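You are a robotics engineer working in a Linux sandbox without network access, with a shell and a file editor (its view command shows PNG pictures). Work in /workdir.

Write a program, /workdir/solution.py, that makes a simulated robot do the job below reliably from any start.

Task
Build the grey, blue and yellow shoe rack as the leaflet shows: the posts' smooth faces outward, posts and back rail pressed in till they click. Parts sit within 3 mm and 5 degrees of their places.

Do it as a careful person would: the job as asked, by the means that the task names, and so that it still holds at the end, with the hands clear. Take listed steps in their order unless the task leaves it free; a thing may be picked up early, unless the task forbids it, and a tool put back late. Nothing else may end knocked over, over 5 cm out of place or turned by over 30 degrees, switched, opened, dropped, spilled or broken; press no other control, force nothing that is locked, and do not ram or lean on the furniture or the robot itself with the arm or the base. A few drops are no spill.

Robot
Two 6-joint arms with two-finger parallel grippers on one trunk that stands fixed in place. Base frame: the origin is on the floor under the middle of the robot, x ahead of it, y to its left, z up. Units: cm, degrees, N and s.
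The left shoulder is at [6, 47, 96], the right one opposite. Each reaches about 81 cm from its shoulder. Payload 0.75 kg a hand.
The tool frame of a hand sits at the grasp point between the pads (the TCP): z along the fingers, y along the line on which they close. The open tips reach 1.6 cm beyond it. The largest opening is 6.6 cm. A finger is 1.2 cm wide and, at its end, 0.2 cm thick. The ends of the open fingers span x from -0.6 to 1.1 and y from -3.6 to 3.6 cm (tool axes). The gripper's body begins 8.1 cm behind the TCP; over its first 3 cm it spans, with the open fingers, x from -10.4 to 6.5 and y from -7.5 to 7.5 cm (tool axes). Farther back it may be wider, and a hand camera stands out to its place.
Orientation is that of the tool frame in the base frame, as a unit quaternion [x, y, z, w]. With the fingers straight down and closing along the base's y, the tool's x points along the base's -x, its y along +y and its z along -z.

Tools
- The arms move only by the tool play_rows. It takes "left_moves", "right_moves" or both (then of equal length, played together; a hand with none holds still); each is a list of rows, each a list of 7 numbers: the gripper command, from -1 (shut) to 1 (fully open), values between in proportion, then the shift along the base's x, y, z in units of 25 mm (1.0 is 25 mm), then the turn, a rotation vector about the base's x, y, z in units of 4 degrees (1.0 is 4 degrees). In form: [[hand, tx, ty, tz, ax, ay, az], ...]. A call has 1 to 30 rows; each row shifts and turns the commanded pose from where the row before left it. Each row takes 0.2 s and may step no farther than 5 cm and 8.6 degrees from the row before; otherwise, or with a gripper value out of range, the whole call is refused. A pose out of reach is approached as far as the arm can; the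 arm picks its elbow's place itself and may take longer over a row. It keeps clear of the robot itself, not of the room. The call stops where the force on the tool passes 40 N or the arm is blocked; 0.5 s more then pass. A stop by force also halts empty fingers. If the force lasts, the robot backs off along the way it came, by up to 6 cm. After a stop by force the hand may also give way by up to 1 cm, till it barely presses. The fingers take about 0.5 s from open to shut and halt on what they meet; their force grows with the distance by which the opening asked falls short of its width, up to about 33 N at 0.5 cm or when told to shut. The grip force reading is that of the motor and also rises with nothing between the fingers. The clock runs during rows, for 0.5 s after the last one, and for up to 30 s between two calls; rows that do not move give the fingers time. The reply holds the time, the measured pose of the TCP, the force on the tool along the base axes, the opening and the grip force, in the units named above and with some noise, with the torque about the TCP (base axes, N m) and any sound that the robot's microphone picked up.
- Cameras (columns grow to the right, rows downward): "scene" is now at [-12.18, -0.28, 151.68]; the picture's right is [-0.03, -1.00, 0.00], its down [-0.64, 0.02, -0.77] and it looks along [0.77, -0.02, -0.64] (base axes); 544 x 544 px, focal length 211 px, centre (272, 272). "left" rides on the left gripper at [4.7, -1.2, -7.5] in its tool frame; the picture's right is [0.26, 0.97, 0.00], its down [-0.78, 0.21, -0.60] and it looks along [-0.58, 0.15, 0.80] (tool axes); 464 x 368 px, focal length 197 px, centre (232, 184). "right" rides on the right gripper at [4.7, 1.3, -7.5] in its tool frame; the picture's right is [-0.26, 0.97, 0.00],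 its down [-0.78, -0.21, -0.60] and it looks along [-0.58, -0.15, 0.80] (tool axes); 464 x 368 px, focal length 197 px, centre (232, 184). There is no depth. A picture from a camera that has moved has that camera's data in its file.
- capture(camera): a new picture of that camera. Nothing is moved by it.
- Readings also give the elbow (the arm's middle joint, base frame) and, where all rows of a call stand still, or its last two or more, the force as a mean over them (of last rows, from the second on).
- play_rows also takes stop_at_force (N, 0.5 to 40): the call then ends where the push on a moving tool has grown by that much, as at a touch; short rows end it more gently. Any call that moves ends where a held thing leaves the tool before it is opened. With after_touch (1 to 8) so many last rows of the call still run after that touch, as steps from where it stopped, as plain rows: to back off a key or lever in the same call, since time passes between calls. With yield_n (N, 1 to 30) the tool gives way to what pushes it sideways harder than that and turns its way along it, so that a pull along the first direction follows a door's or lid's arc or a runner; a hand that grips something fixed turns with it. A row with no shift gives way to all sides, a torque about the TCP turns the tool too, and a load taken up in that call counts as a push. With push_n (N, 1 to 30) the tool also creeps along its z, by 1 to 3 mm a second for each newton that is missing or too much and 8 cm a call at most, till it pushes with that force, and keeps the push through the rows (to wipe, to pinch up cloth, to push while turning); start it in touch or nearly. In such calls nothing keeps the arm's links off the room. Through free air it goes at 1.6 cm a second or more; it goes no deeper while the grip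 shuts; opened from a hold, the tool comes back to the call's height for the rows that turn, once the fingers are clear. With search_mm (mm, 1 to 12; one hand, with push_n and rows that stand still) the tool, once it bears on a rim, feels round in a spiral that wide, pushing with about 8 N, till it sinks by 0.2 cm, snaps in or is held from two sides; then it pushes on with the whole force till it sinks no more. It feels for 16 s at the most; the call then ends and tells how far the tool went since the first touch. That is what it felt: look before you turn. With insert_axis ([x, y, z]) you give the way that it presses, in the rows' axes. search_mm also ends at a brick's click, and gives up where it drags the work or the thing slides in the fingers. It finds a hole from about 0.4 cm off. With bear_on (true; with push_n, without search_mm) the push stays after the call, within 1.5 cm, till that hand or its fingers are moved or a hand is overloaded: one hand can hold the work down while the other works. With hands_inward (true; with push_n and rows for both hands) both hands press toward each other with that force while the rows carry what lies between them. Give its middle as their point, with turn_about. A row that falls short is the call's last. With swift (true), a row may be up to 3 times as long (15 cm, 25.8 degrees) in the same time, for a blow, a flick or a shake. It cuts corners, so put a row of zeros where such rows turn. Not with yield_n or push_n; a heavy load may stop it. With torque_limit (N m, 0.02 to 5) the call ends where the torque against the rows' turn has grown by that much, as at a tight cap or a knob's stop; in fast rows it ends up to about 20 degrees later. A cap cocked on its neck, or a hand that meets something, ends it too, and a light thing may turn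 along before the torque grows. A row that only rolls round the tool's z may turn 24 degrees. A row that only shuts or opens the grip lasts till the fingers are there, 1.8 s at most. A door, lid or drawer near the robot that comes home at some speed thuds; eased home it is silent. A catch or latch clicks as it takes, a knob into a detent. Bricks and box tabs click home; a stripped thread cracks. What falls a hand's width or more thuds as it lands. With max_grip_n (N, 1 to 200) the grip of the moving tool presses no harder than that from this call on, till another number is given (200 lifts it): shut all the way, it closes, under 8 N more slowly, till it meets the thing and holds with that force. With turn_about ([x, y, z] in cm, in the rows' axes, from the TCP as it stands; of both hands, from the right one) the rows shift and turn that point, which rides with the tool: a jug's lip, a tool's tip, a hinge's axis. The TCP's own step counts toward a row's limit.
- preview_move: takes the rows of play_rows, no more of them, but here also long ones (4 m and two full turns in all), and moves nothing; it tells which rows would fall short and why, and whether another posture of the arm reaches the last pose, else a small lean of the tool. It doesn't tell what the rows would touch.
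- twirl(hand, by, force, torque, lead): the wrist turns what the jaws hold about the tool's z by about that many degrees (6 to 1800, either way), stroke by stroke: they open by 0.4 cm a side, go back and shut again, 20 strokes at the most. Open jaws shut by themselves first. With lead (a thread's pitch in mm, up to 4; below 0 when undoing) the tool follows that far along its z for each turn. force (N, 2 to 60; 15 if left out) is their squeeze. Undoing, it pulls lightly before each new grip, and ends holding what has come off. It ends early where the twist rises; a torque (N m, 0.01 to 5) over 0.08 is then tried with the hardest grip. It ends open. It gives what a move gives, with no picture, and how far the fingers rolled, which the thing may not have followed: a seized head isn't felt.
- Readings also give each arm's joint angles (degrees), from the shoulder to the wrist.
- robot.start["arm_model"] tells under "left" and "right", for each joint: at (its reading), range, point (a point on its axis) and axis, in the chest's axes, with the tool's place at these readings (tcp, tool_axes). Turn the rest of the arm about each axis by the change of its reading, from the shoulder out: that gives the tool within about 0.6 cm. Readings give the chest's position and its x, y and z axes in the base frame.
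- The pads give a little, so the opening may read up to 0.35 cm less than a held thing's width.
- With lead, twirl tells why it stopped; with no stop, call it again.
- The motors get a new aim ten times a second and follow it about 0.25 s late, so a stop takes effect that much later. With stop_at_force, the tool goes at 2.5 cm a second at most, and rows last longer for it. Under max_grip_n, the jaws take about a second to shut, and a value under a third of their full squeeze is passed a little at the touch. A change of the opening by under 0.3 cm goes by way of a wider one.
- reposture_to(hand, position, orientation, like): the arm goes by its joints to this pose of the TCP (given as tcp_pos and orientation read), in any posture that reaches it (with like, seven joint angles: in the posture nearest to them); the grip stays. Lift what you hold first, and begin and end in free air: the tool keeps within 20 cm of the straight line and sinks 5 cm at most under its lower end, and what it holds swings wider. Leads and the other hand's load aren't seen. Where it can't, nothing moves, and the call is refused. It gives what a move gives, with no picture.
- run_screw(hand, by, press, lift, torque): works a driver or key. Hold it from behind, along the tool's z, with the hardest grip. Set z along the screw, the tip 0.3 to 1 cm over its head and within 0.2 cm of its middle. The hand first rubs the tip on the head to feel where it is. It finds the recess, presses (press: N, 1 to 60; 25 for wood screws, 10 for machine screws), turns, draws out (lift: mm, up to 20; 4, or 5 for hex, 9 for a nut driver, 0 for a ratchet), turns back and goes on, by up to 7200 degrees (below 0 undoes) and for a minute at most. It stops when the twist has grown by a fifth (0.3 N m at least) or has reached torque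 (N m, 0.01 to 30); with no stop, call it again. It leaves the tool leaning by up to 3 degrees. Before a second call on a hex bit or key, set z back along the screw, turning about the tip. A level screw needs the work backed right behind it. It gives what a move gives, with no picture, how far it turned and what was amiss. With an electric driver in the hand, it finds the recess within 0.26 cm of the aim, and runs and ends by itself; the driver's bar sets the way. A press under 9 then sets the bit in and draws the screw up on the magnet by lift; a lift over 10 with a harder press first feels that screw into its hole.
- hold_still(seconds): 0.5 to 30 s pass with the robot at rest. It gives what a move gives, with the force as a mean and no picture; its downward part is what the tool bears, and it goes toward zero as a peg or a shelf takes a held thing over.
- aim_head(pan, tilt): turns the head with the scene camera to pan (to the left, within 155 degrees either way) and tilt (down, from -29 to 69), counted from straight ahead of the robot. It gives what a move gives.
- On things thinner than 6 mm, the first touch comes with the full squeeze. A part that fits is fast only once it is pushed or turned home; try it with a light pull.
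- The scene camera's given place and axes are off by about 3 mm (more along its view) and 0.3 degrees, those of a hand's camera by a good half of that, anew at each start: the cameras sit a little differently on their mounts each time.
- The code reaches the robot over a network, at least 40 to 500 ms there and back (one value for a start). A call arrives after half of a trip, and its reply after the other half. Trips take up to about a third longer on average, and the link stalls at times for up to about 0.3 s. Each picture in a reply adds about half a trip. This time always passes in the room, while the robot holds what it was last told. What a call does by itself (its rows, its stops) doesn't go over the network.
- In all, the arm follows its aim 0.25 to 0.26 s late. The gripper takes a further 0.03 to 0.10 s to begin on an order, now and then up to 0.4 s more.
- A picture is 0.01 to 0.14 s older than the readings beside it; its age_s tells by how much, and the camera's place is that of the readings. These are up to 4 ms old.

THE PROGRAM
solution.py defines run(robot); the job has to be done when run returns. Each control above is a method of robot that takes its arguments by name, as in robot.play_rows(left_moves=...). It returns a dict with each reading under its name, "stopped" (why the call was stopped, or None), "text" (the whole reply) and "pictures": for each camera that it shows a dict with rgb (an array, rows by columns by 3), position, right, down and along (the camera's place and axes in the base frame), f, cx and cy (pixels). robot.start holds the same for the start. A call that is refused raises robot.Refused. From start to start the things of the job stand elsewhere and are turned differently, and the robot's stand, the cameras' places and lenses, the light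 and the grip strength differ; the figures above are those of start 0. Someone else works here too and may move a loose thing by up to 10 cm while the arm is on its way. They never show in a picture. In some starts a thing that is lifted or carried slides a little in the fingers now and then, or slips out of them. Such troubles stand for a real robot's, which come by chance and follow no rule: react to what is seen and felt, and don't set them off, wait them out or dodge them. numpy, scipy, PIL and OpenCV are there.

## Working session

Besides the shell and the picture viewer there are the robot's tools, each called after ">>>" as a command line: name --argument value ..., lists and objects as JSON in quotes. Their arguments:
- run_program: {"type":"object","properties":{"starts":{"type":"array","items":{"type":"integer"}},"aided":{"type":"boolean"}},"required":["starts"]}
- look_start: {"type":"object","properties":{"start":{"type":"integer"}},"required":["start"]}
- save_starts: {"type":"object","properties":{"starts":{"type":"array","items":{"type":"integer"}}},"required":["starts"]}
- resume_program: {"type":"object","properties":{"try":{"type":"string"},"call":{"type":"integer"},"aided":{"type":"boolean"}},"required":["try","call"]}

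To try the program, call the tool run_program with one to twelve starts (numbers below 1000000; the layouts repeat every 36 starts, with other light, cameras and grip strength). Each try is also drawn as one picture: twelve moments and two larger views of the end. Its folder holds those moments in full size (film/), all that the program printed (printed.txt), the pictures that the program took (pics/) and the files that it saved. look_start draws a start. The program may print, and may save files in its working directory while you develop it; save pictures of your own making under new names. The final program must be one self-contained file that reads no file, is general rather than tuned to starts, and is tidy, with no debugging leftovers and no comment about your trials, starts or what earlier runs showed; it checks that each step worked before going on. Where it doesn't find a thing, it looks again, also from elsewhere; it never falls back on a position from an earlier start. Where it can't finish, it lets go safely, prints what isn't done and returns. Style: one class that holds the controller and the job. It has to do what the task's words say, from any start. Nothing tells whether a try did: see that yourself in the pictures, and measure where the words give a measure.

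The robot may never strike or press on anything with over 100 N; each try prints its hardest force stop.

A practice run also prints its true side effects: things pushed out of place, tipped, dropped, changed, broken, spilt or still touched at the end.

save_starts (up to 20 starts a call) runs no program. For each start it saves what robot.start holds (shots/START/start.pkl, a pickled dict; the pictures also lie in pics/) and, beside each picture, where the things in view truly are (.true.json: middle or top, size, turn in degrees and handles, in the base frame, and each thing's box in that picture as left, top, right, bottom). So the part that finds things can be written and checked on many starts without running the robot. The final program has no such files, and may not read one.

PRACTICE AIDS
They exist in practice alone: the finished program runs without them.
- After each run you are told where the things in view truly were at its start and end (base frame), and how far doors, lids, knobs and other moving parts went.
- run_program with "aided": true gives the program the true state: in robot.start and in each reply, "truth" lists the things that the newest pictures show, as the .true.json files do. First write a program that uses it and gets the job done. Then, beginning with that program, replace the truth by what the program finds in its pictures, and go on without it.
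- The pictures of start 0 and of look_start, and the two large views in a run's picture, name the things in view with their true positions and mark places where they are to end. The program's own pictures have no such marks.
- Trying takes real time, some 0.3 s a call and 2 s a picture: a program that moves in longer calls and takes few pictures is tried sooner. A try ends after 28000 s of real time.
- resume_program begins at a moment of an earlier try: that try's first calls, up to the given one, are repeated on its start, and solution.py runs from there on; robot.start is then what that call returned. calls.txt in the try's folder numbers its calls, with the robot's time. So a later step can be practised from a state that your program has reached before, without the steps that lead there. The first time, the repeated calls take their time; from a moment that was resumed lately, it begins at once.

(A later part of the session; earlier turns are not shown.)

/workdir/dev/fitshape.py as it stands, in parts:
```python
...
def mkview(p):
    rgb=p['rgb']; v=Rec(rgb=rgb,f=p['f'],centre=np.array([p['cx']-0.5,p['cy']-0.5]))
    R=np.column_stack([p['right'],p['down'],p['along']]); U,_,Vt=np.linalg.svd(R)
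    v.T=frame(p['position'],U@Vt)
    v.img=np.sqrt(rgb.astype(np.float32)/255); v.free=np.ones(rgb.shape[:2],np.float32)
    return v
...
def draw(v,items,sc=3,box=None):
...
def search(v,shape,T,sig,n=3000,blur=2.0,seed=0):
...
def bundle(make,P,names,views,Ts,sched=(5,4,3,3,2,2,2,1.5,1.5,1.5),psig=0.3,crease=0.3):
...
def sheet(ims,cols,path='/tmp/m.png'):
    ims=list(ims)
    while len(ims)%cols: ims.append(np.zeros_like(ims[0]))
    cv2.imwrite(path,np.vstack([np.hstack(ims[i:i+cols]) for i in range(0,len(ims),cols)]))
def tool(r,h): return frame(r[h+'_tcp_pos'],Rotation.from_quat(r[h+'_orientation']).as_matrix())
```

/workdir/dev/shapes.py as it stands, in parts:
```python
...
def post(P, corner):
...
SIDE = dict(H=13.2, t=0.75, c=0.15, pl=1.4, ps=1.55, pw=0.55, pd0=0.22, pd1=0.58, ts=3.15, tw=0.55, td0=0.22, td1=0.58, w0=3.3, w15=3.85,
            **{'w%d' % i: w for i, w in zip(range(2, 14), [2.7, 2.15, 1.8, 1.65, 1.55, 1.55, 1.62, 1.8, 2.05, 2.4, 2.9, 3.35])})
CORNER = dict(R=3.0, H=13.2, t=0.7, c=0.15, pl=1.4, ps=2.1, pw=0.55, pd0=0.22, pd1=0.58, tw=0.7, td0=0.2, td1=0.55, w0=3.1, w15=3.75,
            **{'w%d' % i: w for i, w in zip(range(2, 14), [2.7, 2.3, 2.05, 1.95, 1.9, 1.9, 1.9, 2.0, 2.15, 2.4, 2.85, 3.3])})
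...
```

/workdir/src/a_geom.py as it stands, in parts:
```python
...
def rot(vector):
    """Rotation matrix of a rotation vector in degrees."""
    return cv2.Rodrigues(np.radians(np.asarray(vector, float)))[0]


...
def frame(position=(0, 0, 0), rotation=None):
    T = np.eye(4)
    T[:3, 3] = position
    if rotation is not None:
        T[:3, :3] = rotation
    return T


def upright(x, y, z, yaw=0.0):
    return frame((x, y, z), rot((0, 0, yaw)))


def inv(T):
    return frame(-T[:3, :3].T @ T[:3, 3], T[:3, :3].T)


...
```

```bash
cd /workdir; cat > /tmp/f1.py <<'EOF'
exec(open('dev/fitshape.py').read())
corner=sys.argv[1]=='c'
L=pickle.load(open('runs/010_start%d/log.pkl'%(3 if corner else 5),'rb'))
h='right' if corner else 'left'
DOWN=rot((0,180,0))
G=inv(frame([34.9,-33,89],rot((0,0,45))@DOWN))@upright(35.8,-33.9,76.5,-90) if corner else inv(frame([35,24.4,89],DOWN))@upright(35,24,76.5,-90)
P=dict(CORNER if corner else SIDE); P['c']=0.08; make=lambda P:post(P,corner)
views=[];Ts=[]
for i in range(21):
    if not corner and i in (7,19): continue
    l=L[i]; v=mkview(l[2]['pictures'][l[1]]); Th=inv(v.T)@tool(l[3],h); T=Th@G
    T=search(v,make(P),T,np.array([1.2,1.2,1.0,3,3,3]),6000)
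    views.append(v);Ts.append(T)
names=[k for k in P if k!='c']
bundle(make,P,[],views,Ts,sched=(6,5,4,3))
P=bundle(make,P,names,views,Ts,sched=(5,4,4,3,3,3))
for j,v in enumerate(views): Ts[j]=search(v,make(P),Ts[j],np.array([.3,.3,.6,2,2,2]),6000)
bundle(make,P,[],views,Ts,sched=(4,3,3))
P=bundle(make,P,names,views,Ts)
pickle.dump((P,Ts),open('/tmp/fit_%s.pkl'%sys.argv[1],'wb'))
sheet([draw(v,[(make(P),T)],2.2,(240,560)) for v,T in zip(views,Ts)],7)
EOF
python3 /tmp/f1.py s | tail -2;python3 /tmp/f1.py c | tail -2
```

```text
rms 0.17844163359069007 inl 0.8708535221766679
{'H': (13.128, 0.008), 't': (0.782, 0.005), 'pl': (1.448, 0.004), 'ps': (1.551, 0.003), 'pw': (0.556, 0.003), 'pd0': (0.308, 0.006), 'pd1': (0.678, 0.007), 'ts': (3.123, 0.005), 'tw': (0.548, 0.004), 'td0': (0.272, 0.008), 'td1': (0.675, 0.009), 'w0': (3.299, 0.011), 'w15': (3.795, 0.01), 'w2': (2.689, 0.011), 'w3': (2.206, 0.008), 'w4': (1.923, 0.007), 'w5': (1.674, 0.006), 'w6': (1.58, 0.004), 'w7': (1.536, 0.004), 'w8': (1.593, 0.004), 'w9': (1.749, 0.006), 'w10': (2.029, 0.008), 'w11': (2.375, 0.011), 'w12': (2.926, 0.014), 'w13': (3.355, 0.019)}
rms 0.17889522486249493 inl 0.8286134608311879
{'R': (2.716, 0.013), 'H': (13.121, 0.013), 't': (0.744, 0.003), 'pl': (1.442, 0.005), 'ps': (2.194, 0.006), 'pw': (0.507, 0.004), 'pd0': (0.243, 0.005), 'pd1': (0.606, 0.005), 'tw': (0.53, 0.016), 'td0': (0.245, 0.015), 'td1': (0.714, 0.015), 'w0': (3.079, 0.009), 'w15': (3.629, 0.01), 'w2': (2.699, 0.012), 'w3': (2.373, 0.01), 'w4': (2.195, 0.008), 'w5': (2.074, 0.008), 'w6': (2.029, 0.006), 'w7': (2.023, 0.006), 'w8': (2.043, 0.006), 'w9': (2.114, 0.007), 'w10': (2.195, 0.008), 'w11': (2.384, 0.009), 'w12': (2.727, 0.012), 'w13': (3.186, 0.017)}
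```

View /tmp/m.png

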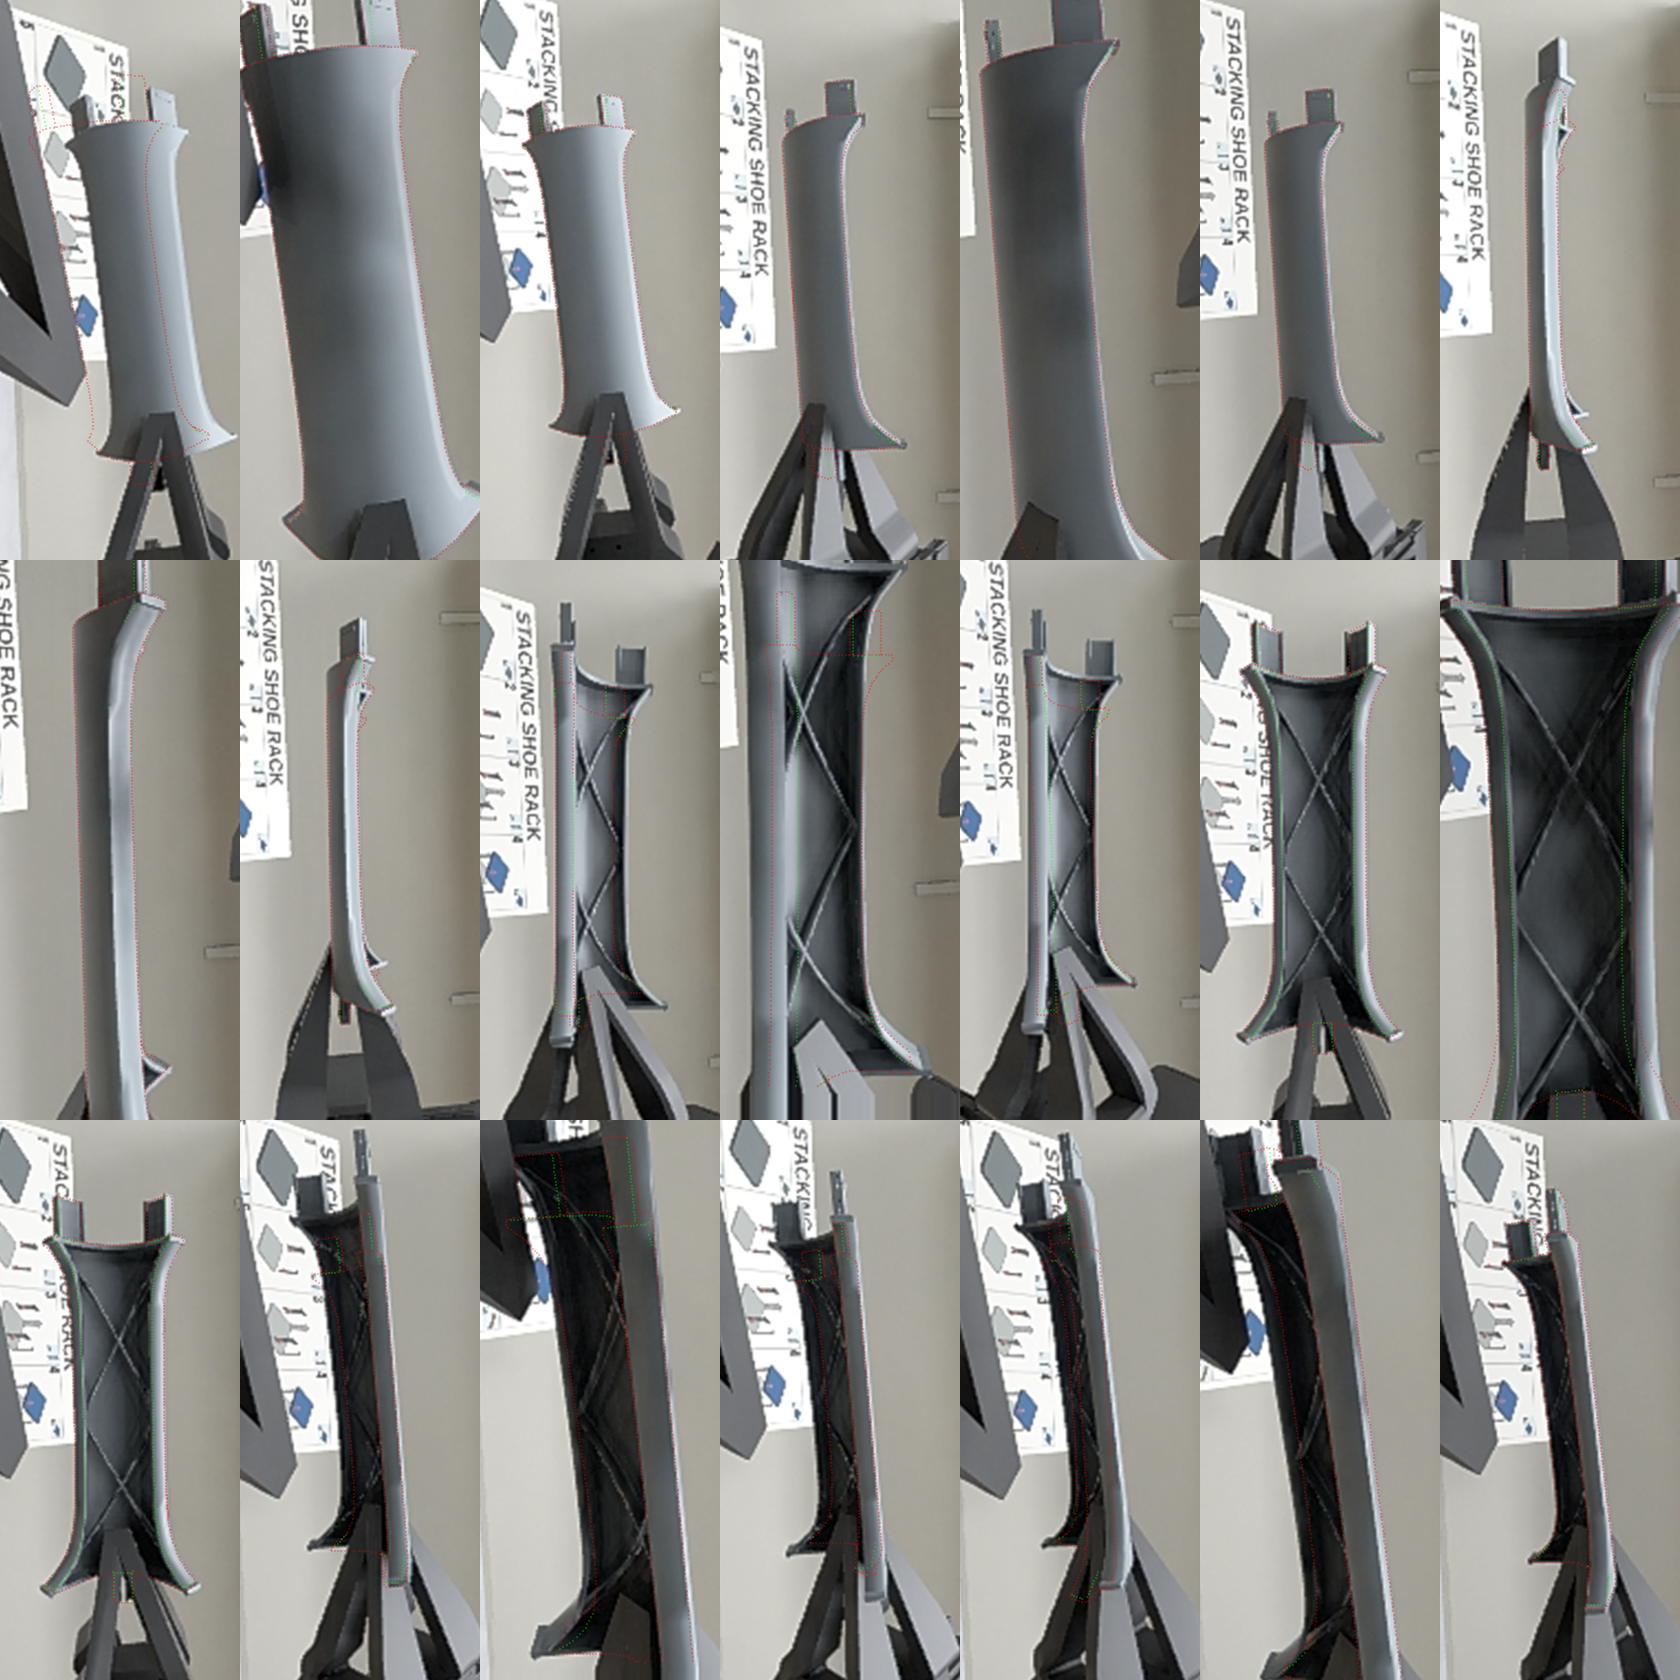

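```bash
cd /workdir; cat > /tmp/t.py <<'EOF'
exec(open('dev/fitshape.py').read())
pics=[]
L=pickle.load(open('runs/010_start5/log.pkl','rb')); pics+=[L[i][2]['pictures'][L[i][1]]['rgb'][::-1,::-1] for i in (3,9)]
L=pickle.load(open('runs/010_start3/log.pkl','rb')); pics+=[L[i][2]['pictures'][L[i][1]]['rgb'][::-1,::-1] for i in (15,)]
for s,c in ((4,'left'),(11,'left'),(8,'right')): pics.append(pickle.load(open(f'shots/{s}/start.pkl','rb'))['pictures'][c]['rgb'][::-1,::-1])
ims=[]
for p in pics:
    l=np.log(cv2.GaussianBlur(p.astype(np.float32),(0,0),0.7)+8)
    a=l[...,2]-l[...,0]
    ims+=[p[:,:,::-1],cv2.applyColorMap(np.clip(128+a*400,0,255).astype(np.uint8),cv2.COLORMAP_JET)]
sheet(ims,4)
EOF
python3 /tmp/t.py
```

```text
(no output)
```

View /tmp/m.png

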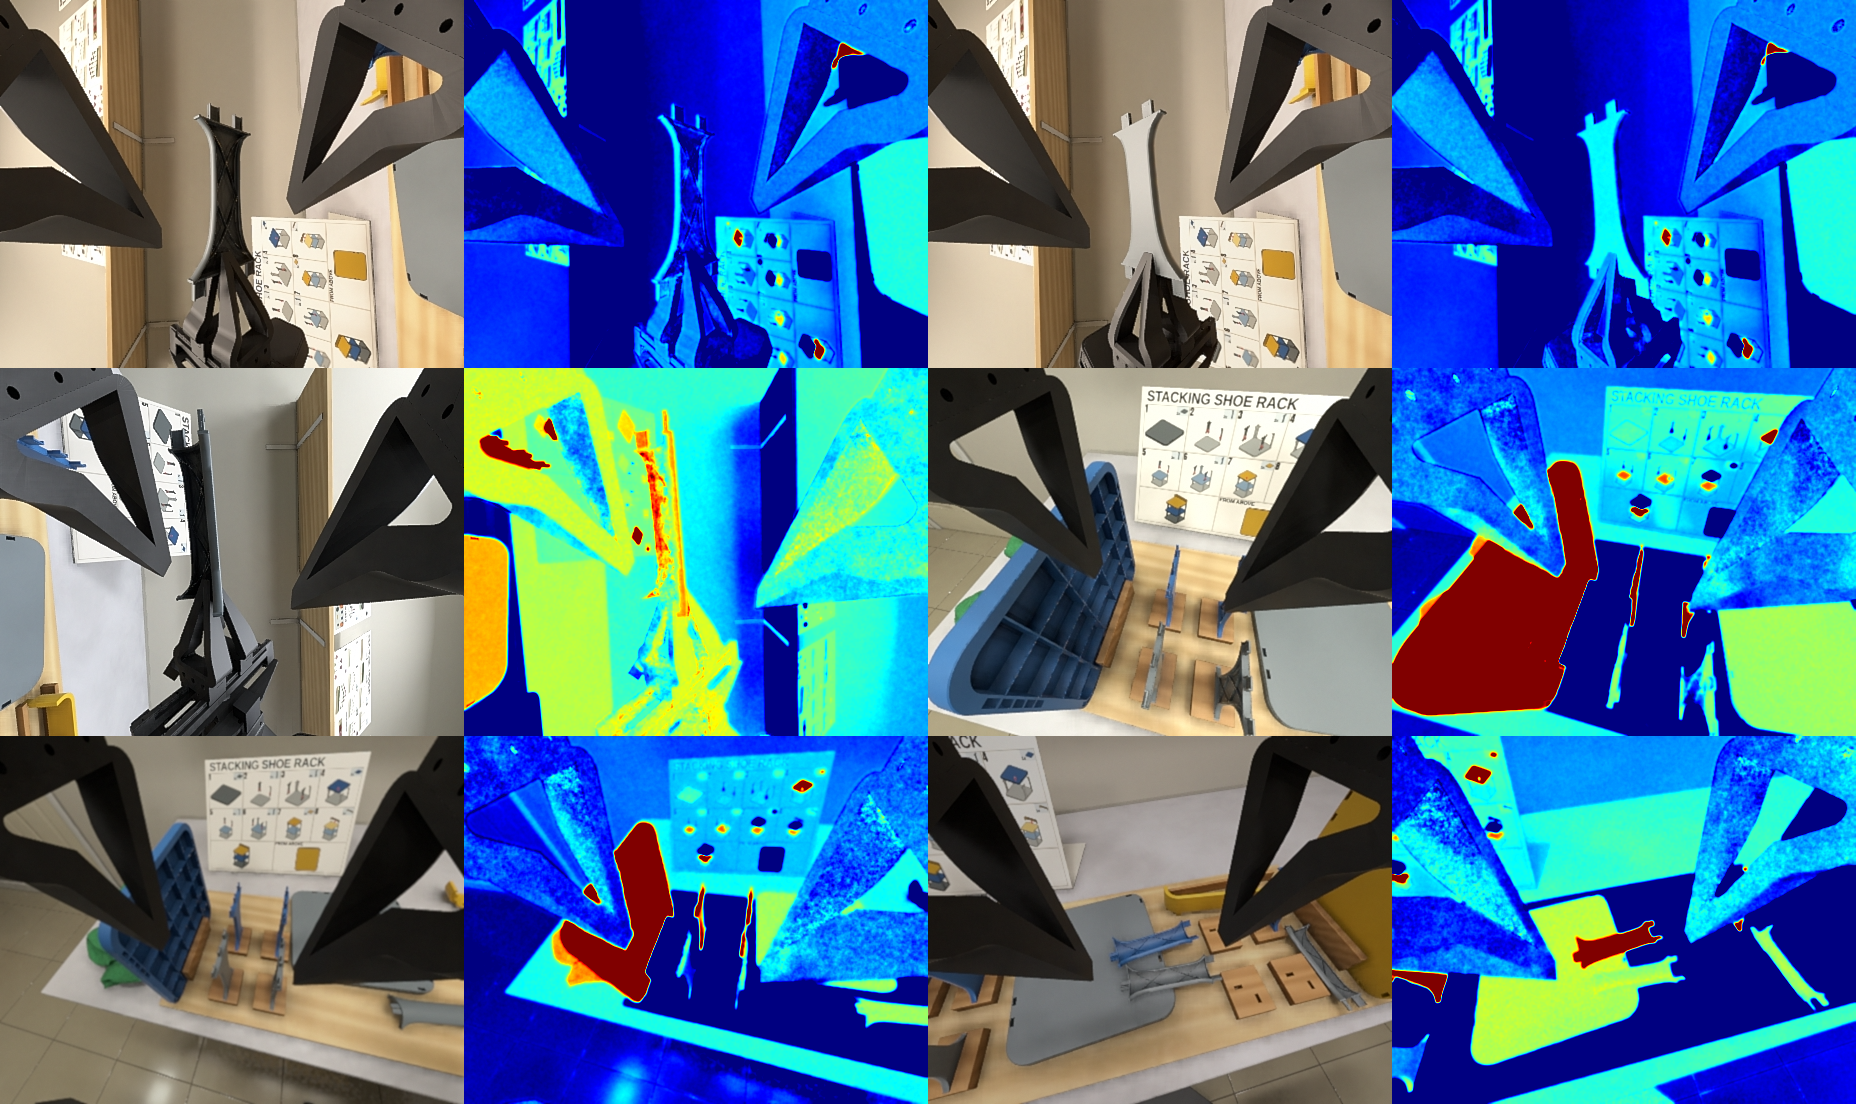

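```bash
cd /workdir; ls; ls dev src runs; wc -l dev/*.py src/*.py
```

```text
dev
pics
runs
shots
solution.py
src
start0
dev:
base.py
crop.py
e1.py
e2.py
e3.py
e4.py
fake.py
fitshape.py
kin.py
mont.py
shapes.py

runs:
003_start3
004_start5
005_start5
006_start3
007_start3
008_start3
009_start3
010_start3
010_start5

src:
a_geom.py
b_see.py
  107 dev/base.py
   14 dev/crop.py
   18 dev/e1.py
   27 dev/e2.py
   32 dev/e3.py
   40 dev/e4.py
   20 dev/fake.py
   80 dev/fitshape.py
   21 dev/kin.py
   13 dev/mont.py
   51 dev/shapes.py
  126 src/a_geom.py
   77 src/b_see.py
  626 total
```

```bash
cd /workdir; cat dev/base.py; cat src/a_geom.py
```

```text
import numpy as np, time, os, pickle, json
import cv2
from scipy.spatial.transform import Rotation as Rot
np.set_printoptions(precision=2, suppress=True, linewidth=170)
DOWN = np.array([[-1., 0, 0], [0, 1, 0], [0, 0, -1]])
def rz(d): return Rot.from_euler('z', d, degrees=True).as_matrix()
def ry(d): return Rot.from_euler('y', d, degrees=True).as_matrix()
def rx(d): return Rot.from_euler('x', d, degrees=True).as_matrix()
def rvec(R): return np.degrees(Rot.from_matrix(R).as_rotvec())
def rmat(v): return Rot.from_rotvec(np.radians(v)).as_matrix()

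def fk(h, q):
    sg = -1 if h == 'left' else 1
    A = rz(sg * q[0]) @ ry(q[1]); B = A @ ry(q[2]); R = B @ rz(sg * q[3]) @ ry(q[4]) @ rz(sg * q[5])
    return np.array([6., -47. * sg, 96.]) + A @ [5.95, 0, 30] + 30 * B[:, 2] + 19.98 * R[:, 2], R

def ik_all(h, p, R, m=0):
    sg = -1 if h == 'left' else 1
    w = np.array(p, float) - 19.98 * R[:, 2] - np.array([6., -47. * sg, 96.])
    L1, L2, off = np.hypot(5.95, 30), 30., np.arctan2(5.95, 30)
    d = np.linalg.norm(w)
    c = (d * d - L1 * L1 - L2 * L2) / (2 * L1 * L2)
    if abs(c) > 0.99: return []
    e = np.arccos(c)
    q0 = np.arctan2(w[1], w[0])
    q1 = np.arctan2(np.hypot(w[0], w[1]), w[2]) - np.arctan2(L2 * np.sin(e), L1 + L2 * c) - off
    q3 = e + off
    M = (rz(np.degrees(q0)) @ ry(np.degrees(q1 + q3))).T @ R
    q5 = np.arccos(np.clip(M[2, 2], -1, 1)); q4 = np.arctan2(M[1, 2], M[0, 2]); q6 = np.arctan2(M[2, 1], -M[2, 0])
    out = []
    for a, b, c_ in ((q4, q5, q6), (q4 + np.pi, -q5, q6 + np.pi)):
        q = np.degrees([sg * q0, q1, q3, sg * a, b, sg * c_]); q = (q + 180) % 360 - 180
        if abs(q[0]) < 175 - m and -104 + m < q[1] < 70 - m and q[2] < 178 - m and abs(q[3]) < 175 - m and -105 + m < q[4] < 126 - m and abs(q[5]) < 175 - m: out.append(q)
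    return out

class X:
    def __init__(s, robot):
        s.robot = robot
        s.r = robot.start
        s.cmd = {h: s.pose(h) for h in ('left', 'right')}
        s.g = {h: 1.0 if s.r[h + '_width'] > 6 else -1.0 for h in ('left', 'right')}
        s.log = []; s.calls = [({}, {k: v for k, v in s.r.items() if k != 'pictures'})]
    def pose(s, h):
        return np.array(s.r[h + '_tcp_pos'], float), Rot.from_quat(s.r[h + '_orientation']).as_matrix()
    def q(s, h): return np.delete(np.array(s.r[h + '_joint angles']), 2)
    def play(s, h, rows, **kw):
        for i in range(0, len(rows), 30):
            a = {h + '_moves': [list(map(float, r)) for r in rows[i:i + 30]], **kw}
            s.r = s.robot.play_rows(**a); s.calls.append((a, s.r))
            if s.r['stopped']: print('stopped', s.r['stopped']); s.cmd[h] = s.pose(h); break
            if 'sound' in s.r['text'] or 'click' in s.r['text']: print([l for l in s.r['text'].split('\n') if 'sound' in l or 'click' in l])
    def path(s, h, poses, **kw):
        p0, R0 = s.cmd[h]; rows = []
        for p, R in poses:
            rows.append([s.g[h], *((p - p0) / 2.5), *(rvec(R @ R0.T) / 4)]); p0, R0 = p, R
        s.cmd[h] = (p0, R0)
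        s.play(h, rows, **kw)
    def report(s, h, p, R):
        q, Q = s.pose(h)
        print(h, 'to', np.round(p, 1), 'err', q - p, rvec(Q @ R.T).round(1), 'F', s.r[h + '_ft_force'], 'J', s.q(h))
    def move(s, h, p, R, step=3.0, turn=7.0, grip=None, **kw):
        p = np.array(p, float); p0, R0 = s.cmd[h]
        if not ik_all(h, p, R): print('NO IK', h, p); return False
        if grip is not None: s.g[h] = grip
        rv = rvec(R @ R0.T)
        n = max(1, int(np.ceil(max(np.linalg.norm(p - p0) / step, np.linalg.norm(rv) / turn))))
        s.path(h, [(p0 + (p - p0) * t, rmat(rv * t) @ R0) for t in np.arange(1, n + 1) / n], **kw)
        s.report(h, p, R); return True
    def jmove(s, h, p, R, grip=None):
        p = np.array(p, float); sol = ik_all(h, p, R)
        if not sol: print('NO IK', h, p); return False
        if grip is not None: s.g[h] = grip
        q0 = min(ik_all(h, *s.cmd[h]), key=lambda q: np.abs(q - s.q(h)).sum()); q1 = min(sol, key=lambda q: np.abs(q - q0).sum())
        n = max(1, int(np.abs(q1 - q0).max() / 7))
        while True:
            P = [fk(h, q0 + (q1 - q0) * t) for t in np.arange(n + 1) / n]
            if all(np.linalg.norm(a[0] - b[0]) < 3.5 and np.linalg.norm(rvec(a[1] @ b[1].T)) < 8 for a, b in zip(P, P[1:])): break
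            n += 1
        s.path(h, P[1:]); s.report(h, p, R); return True
    def shot(s, cam, name):
        r = s.robot.capture(camera=cam)
        s.log.append((name, cam, dict(r), dict(s.r)))
        return r['pictures'][cam]
    def truth(s, name):
        return [(t['centre'], t.get('yaw'), t.get('tilt')) for t in s.log[-1][2].get('truth', []) if t['name'] == name]
    def grip(x, h, g, n=4, **kw):
        x.g[h] = g
        x.play(h, [[g, 0, 0, 0, 0, 0, 0]] * n, **kw)
        print('grip', h, x.r[h + '_width'], x.r[h + '_gripper_force'])
    def view(x, h, eye, at, up, name, j=False):
        p, R = campose(h, eye, at, up)
        if (x.jmove if j else x.move)(h, p, R): x.shot(h, name)
    def save(s):
        pickle.dump(s.log, open('log.pkl', 'wb')); pickle.dump(s.calls, open('calls.pkl', 'wb'))

def camR(h, along, up=(0, 0, 1)):
    sg = 1 if h == 'left' else -1
    a = np.array([-0.58, 0.15 * sg, 0.80]); a /= np.linalg.norm(a)
    d = np.array([-0.78, 0.21 * sg, -0.60]); d -= a * (d @ a); d /= np.linalg.norm(d)
    A = np.array(along, float); A /= np.linalg.norm(A)
    D = np.array(up, float); D = D - A * (D @ A); D /= np.linalg.norm(D)
    return np.column_stack([A, D, np.cross(A, D)]) @ np.column_stack([a, d, np.cross(a, d)]).T

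def campose(h, eye, at, up=(0, 0, 1)):
    R = camR(h, np.array(at, float) - eye, up)
    sg = 1 if h == 'left' else -1
    return np.array(eye, float) - R @ np.array([4.7, -1.25 * sg, -7.5]), R
from types import SimpleNamespace as Rec

import cv2
import numpy as np
from scipy.spatial.transform import Rotation

EX, EY, EZ = np.eye(3)


# ---------------------------------------------------------------- poses

def rot(vector):
    """Rotation matrix of a rotation vector in degrees."""
    return cv2.Rodrigues(np.radians(np.asarray(vector, float)))[0]


def rotvec(matrix):
    return Rotation.from_matrix(matrix[:3, :3]).as_rotvec(degrees=True)


def frame(position=(0, 0, 0), rotation=None):
    T = np.eye(4)
    T[:3, 3] = position
    if rotation is not None:
        T[:3, :3] = rotation
    return T


def upright(x, y, z, yaw=0.0):
    return frame((x, y, z), rot((0, 0, yaw)))


def inv(T):
    return frame(-T[:3, :3].T @ T[:3, 3], T[:3, :3].T)


def apply(T, points):
    return np.asarray(points, float) @ T[:3, :3].T + T[:3, 3]


def moved(T, shift=(0, 0, 0), turn=(0, 0, 0), about=None):
    """T shifted and turned along the base axes; the turn is about its origin or the given point."""
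    pivot = T[:3, 3] if about is None else np.asarray(about, float)
    R = rot(turn)
    return frame(pivot + R @ (T[:3, 3] - pivot) + shift, R @ T[:3, :3])


def gap(A, B):
    """Shift (cm) and turn (degrees) that take pose A to pose B, in the base axes."""
    return B[:3, 3] - A[:3, 3], rotvec(B[:3, :3] @ A[:3, :3].T)


def norm(v):
    return np.linalg.norm(v, axis=-1)


def unit(v):
    v = np.asarray(v, float)
    return v / np.maximum(norm(v), 1e-12)[..., None]


def yaw_of(T):
    return np.degrees(np.arctan2(T[1, 0] - T[0, 1], T[0, 0] + T[1, 1]))


def tilt_of(T):
    return np.degrees(np.arccos(np.clip(T[2, 2], -1, 1)))


def wrap(angle):
    return (angle + 180) % 360 - 180


# ---------------------------------------------------------------- meshes

def loft(rings):
    """Closed surface through a stack of rings; ring points i and -1-i face each other."""
    rings = np.asarray(rings, float)
    n, m = rings.shape[:2]
    faces = []
    for k in range(n - 1):
        for i in range(m):
            a, b = k * m + i, k * m + (i + 1) % m
            faces += [(a, b, b + m), (a, b + m, a + m)]
    top = (n - 1) * m
    for i in range(m // 2 - 1):
        a, b, c, d = i, i + 1, m - 2 - i, m - 1 - i
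        faces += [(a, c, b), (a, d, c), (top + a, top + b, top + c), (top + a, top + c, top + d)]
    V, F = rings.reshape(-1, 3), np.array(faces)
    if np.einsum('ij,ij', V[F[:, 0]], np.cross(V[F[:, 1]], V[F[:, 2]])) < 0:
        F = F[:, ::-1]
    return V, F


def prism(outline, z0, z1):
    return loft([[(x, y, z) for x, y in outline] for z in (z0, z1)])


def block(x0, x1, y0, y1, z0, z1):
    return prism([(x0, y0), (x1, y0), (x1, y1), (x0, y1)], z0, z1)


def mesh(pieces, marks=()):
    """Triangles with their edges; marks are outlines of dark openings, counter-clockwise from outside."""
    starts = np.cumsum([0] + [len(v) for v, _ in pieces])
    V = np.vstack([v for v, _ in pieces])
    F = np.vstack([f + s for (_, f), s in zip(pieces, starts)])
    N = unit(np.cross(V[F[:, 1]] - V[F[:, 0]], V[F[:, 2]] - V[F[:, 0]]))
    owner = {(a, b): k for k, f in enumerate(F.tolist()) for a, b in zip(f, f[1:] + f[:1])}
    E = np.array([(a, b, k, owner[b, a]) for (a, b), k in owner.items() if a < b])
    left, right = N[E[:, 2]], N[E[:, 3]]
    bend = np.sum(left * right, 1)
    convex = np.sum(np.cross(left, right) * (V[E[:, 1]] - V[E[:, 0]]), 1) > 0
    keep = convex & (bend < 0.99999)
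    ends, left, right, sharp = V[E[keep, :2]], left[keep], right[keep], bend[keep] < 0.6
    index = E[keep, :2]
    is_mark = np.zeros(len(ends), bool)
    for outline in marks:
        P = np.asarray(outline, float)
        up = np.tile(unit(np.cross(P[1] - P[0], P[2] - P[1])), (len(P), 1))
        ids = len(V) + np.arange(len(P))
        V = np.vstack([V, P])
        index = np.vstack([index, np.column_stack([ids, np.roll(ids, -1)])])
        left, right = np.vstack([left, up]), np.vstack([right, up])
        sharp, is_mark = np.append(sharp, [True] * len(P)), np.append(is_mark, [True] * len(P))
    return Rec(V=V, F=F, N=N, index=index, left=left, right=right, sharp=sharp, mark=is_mark)
```

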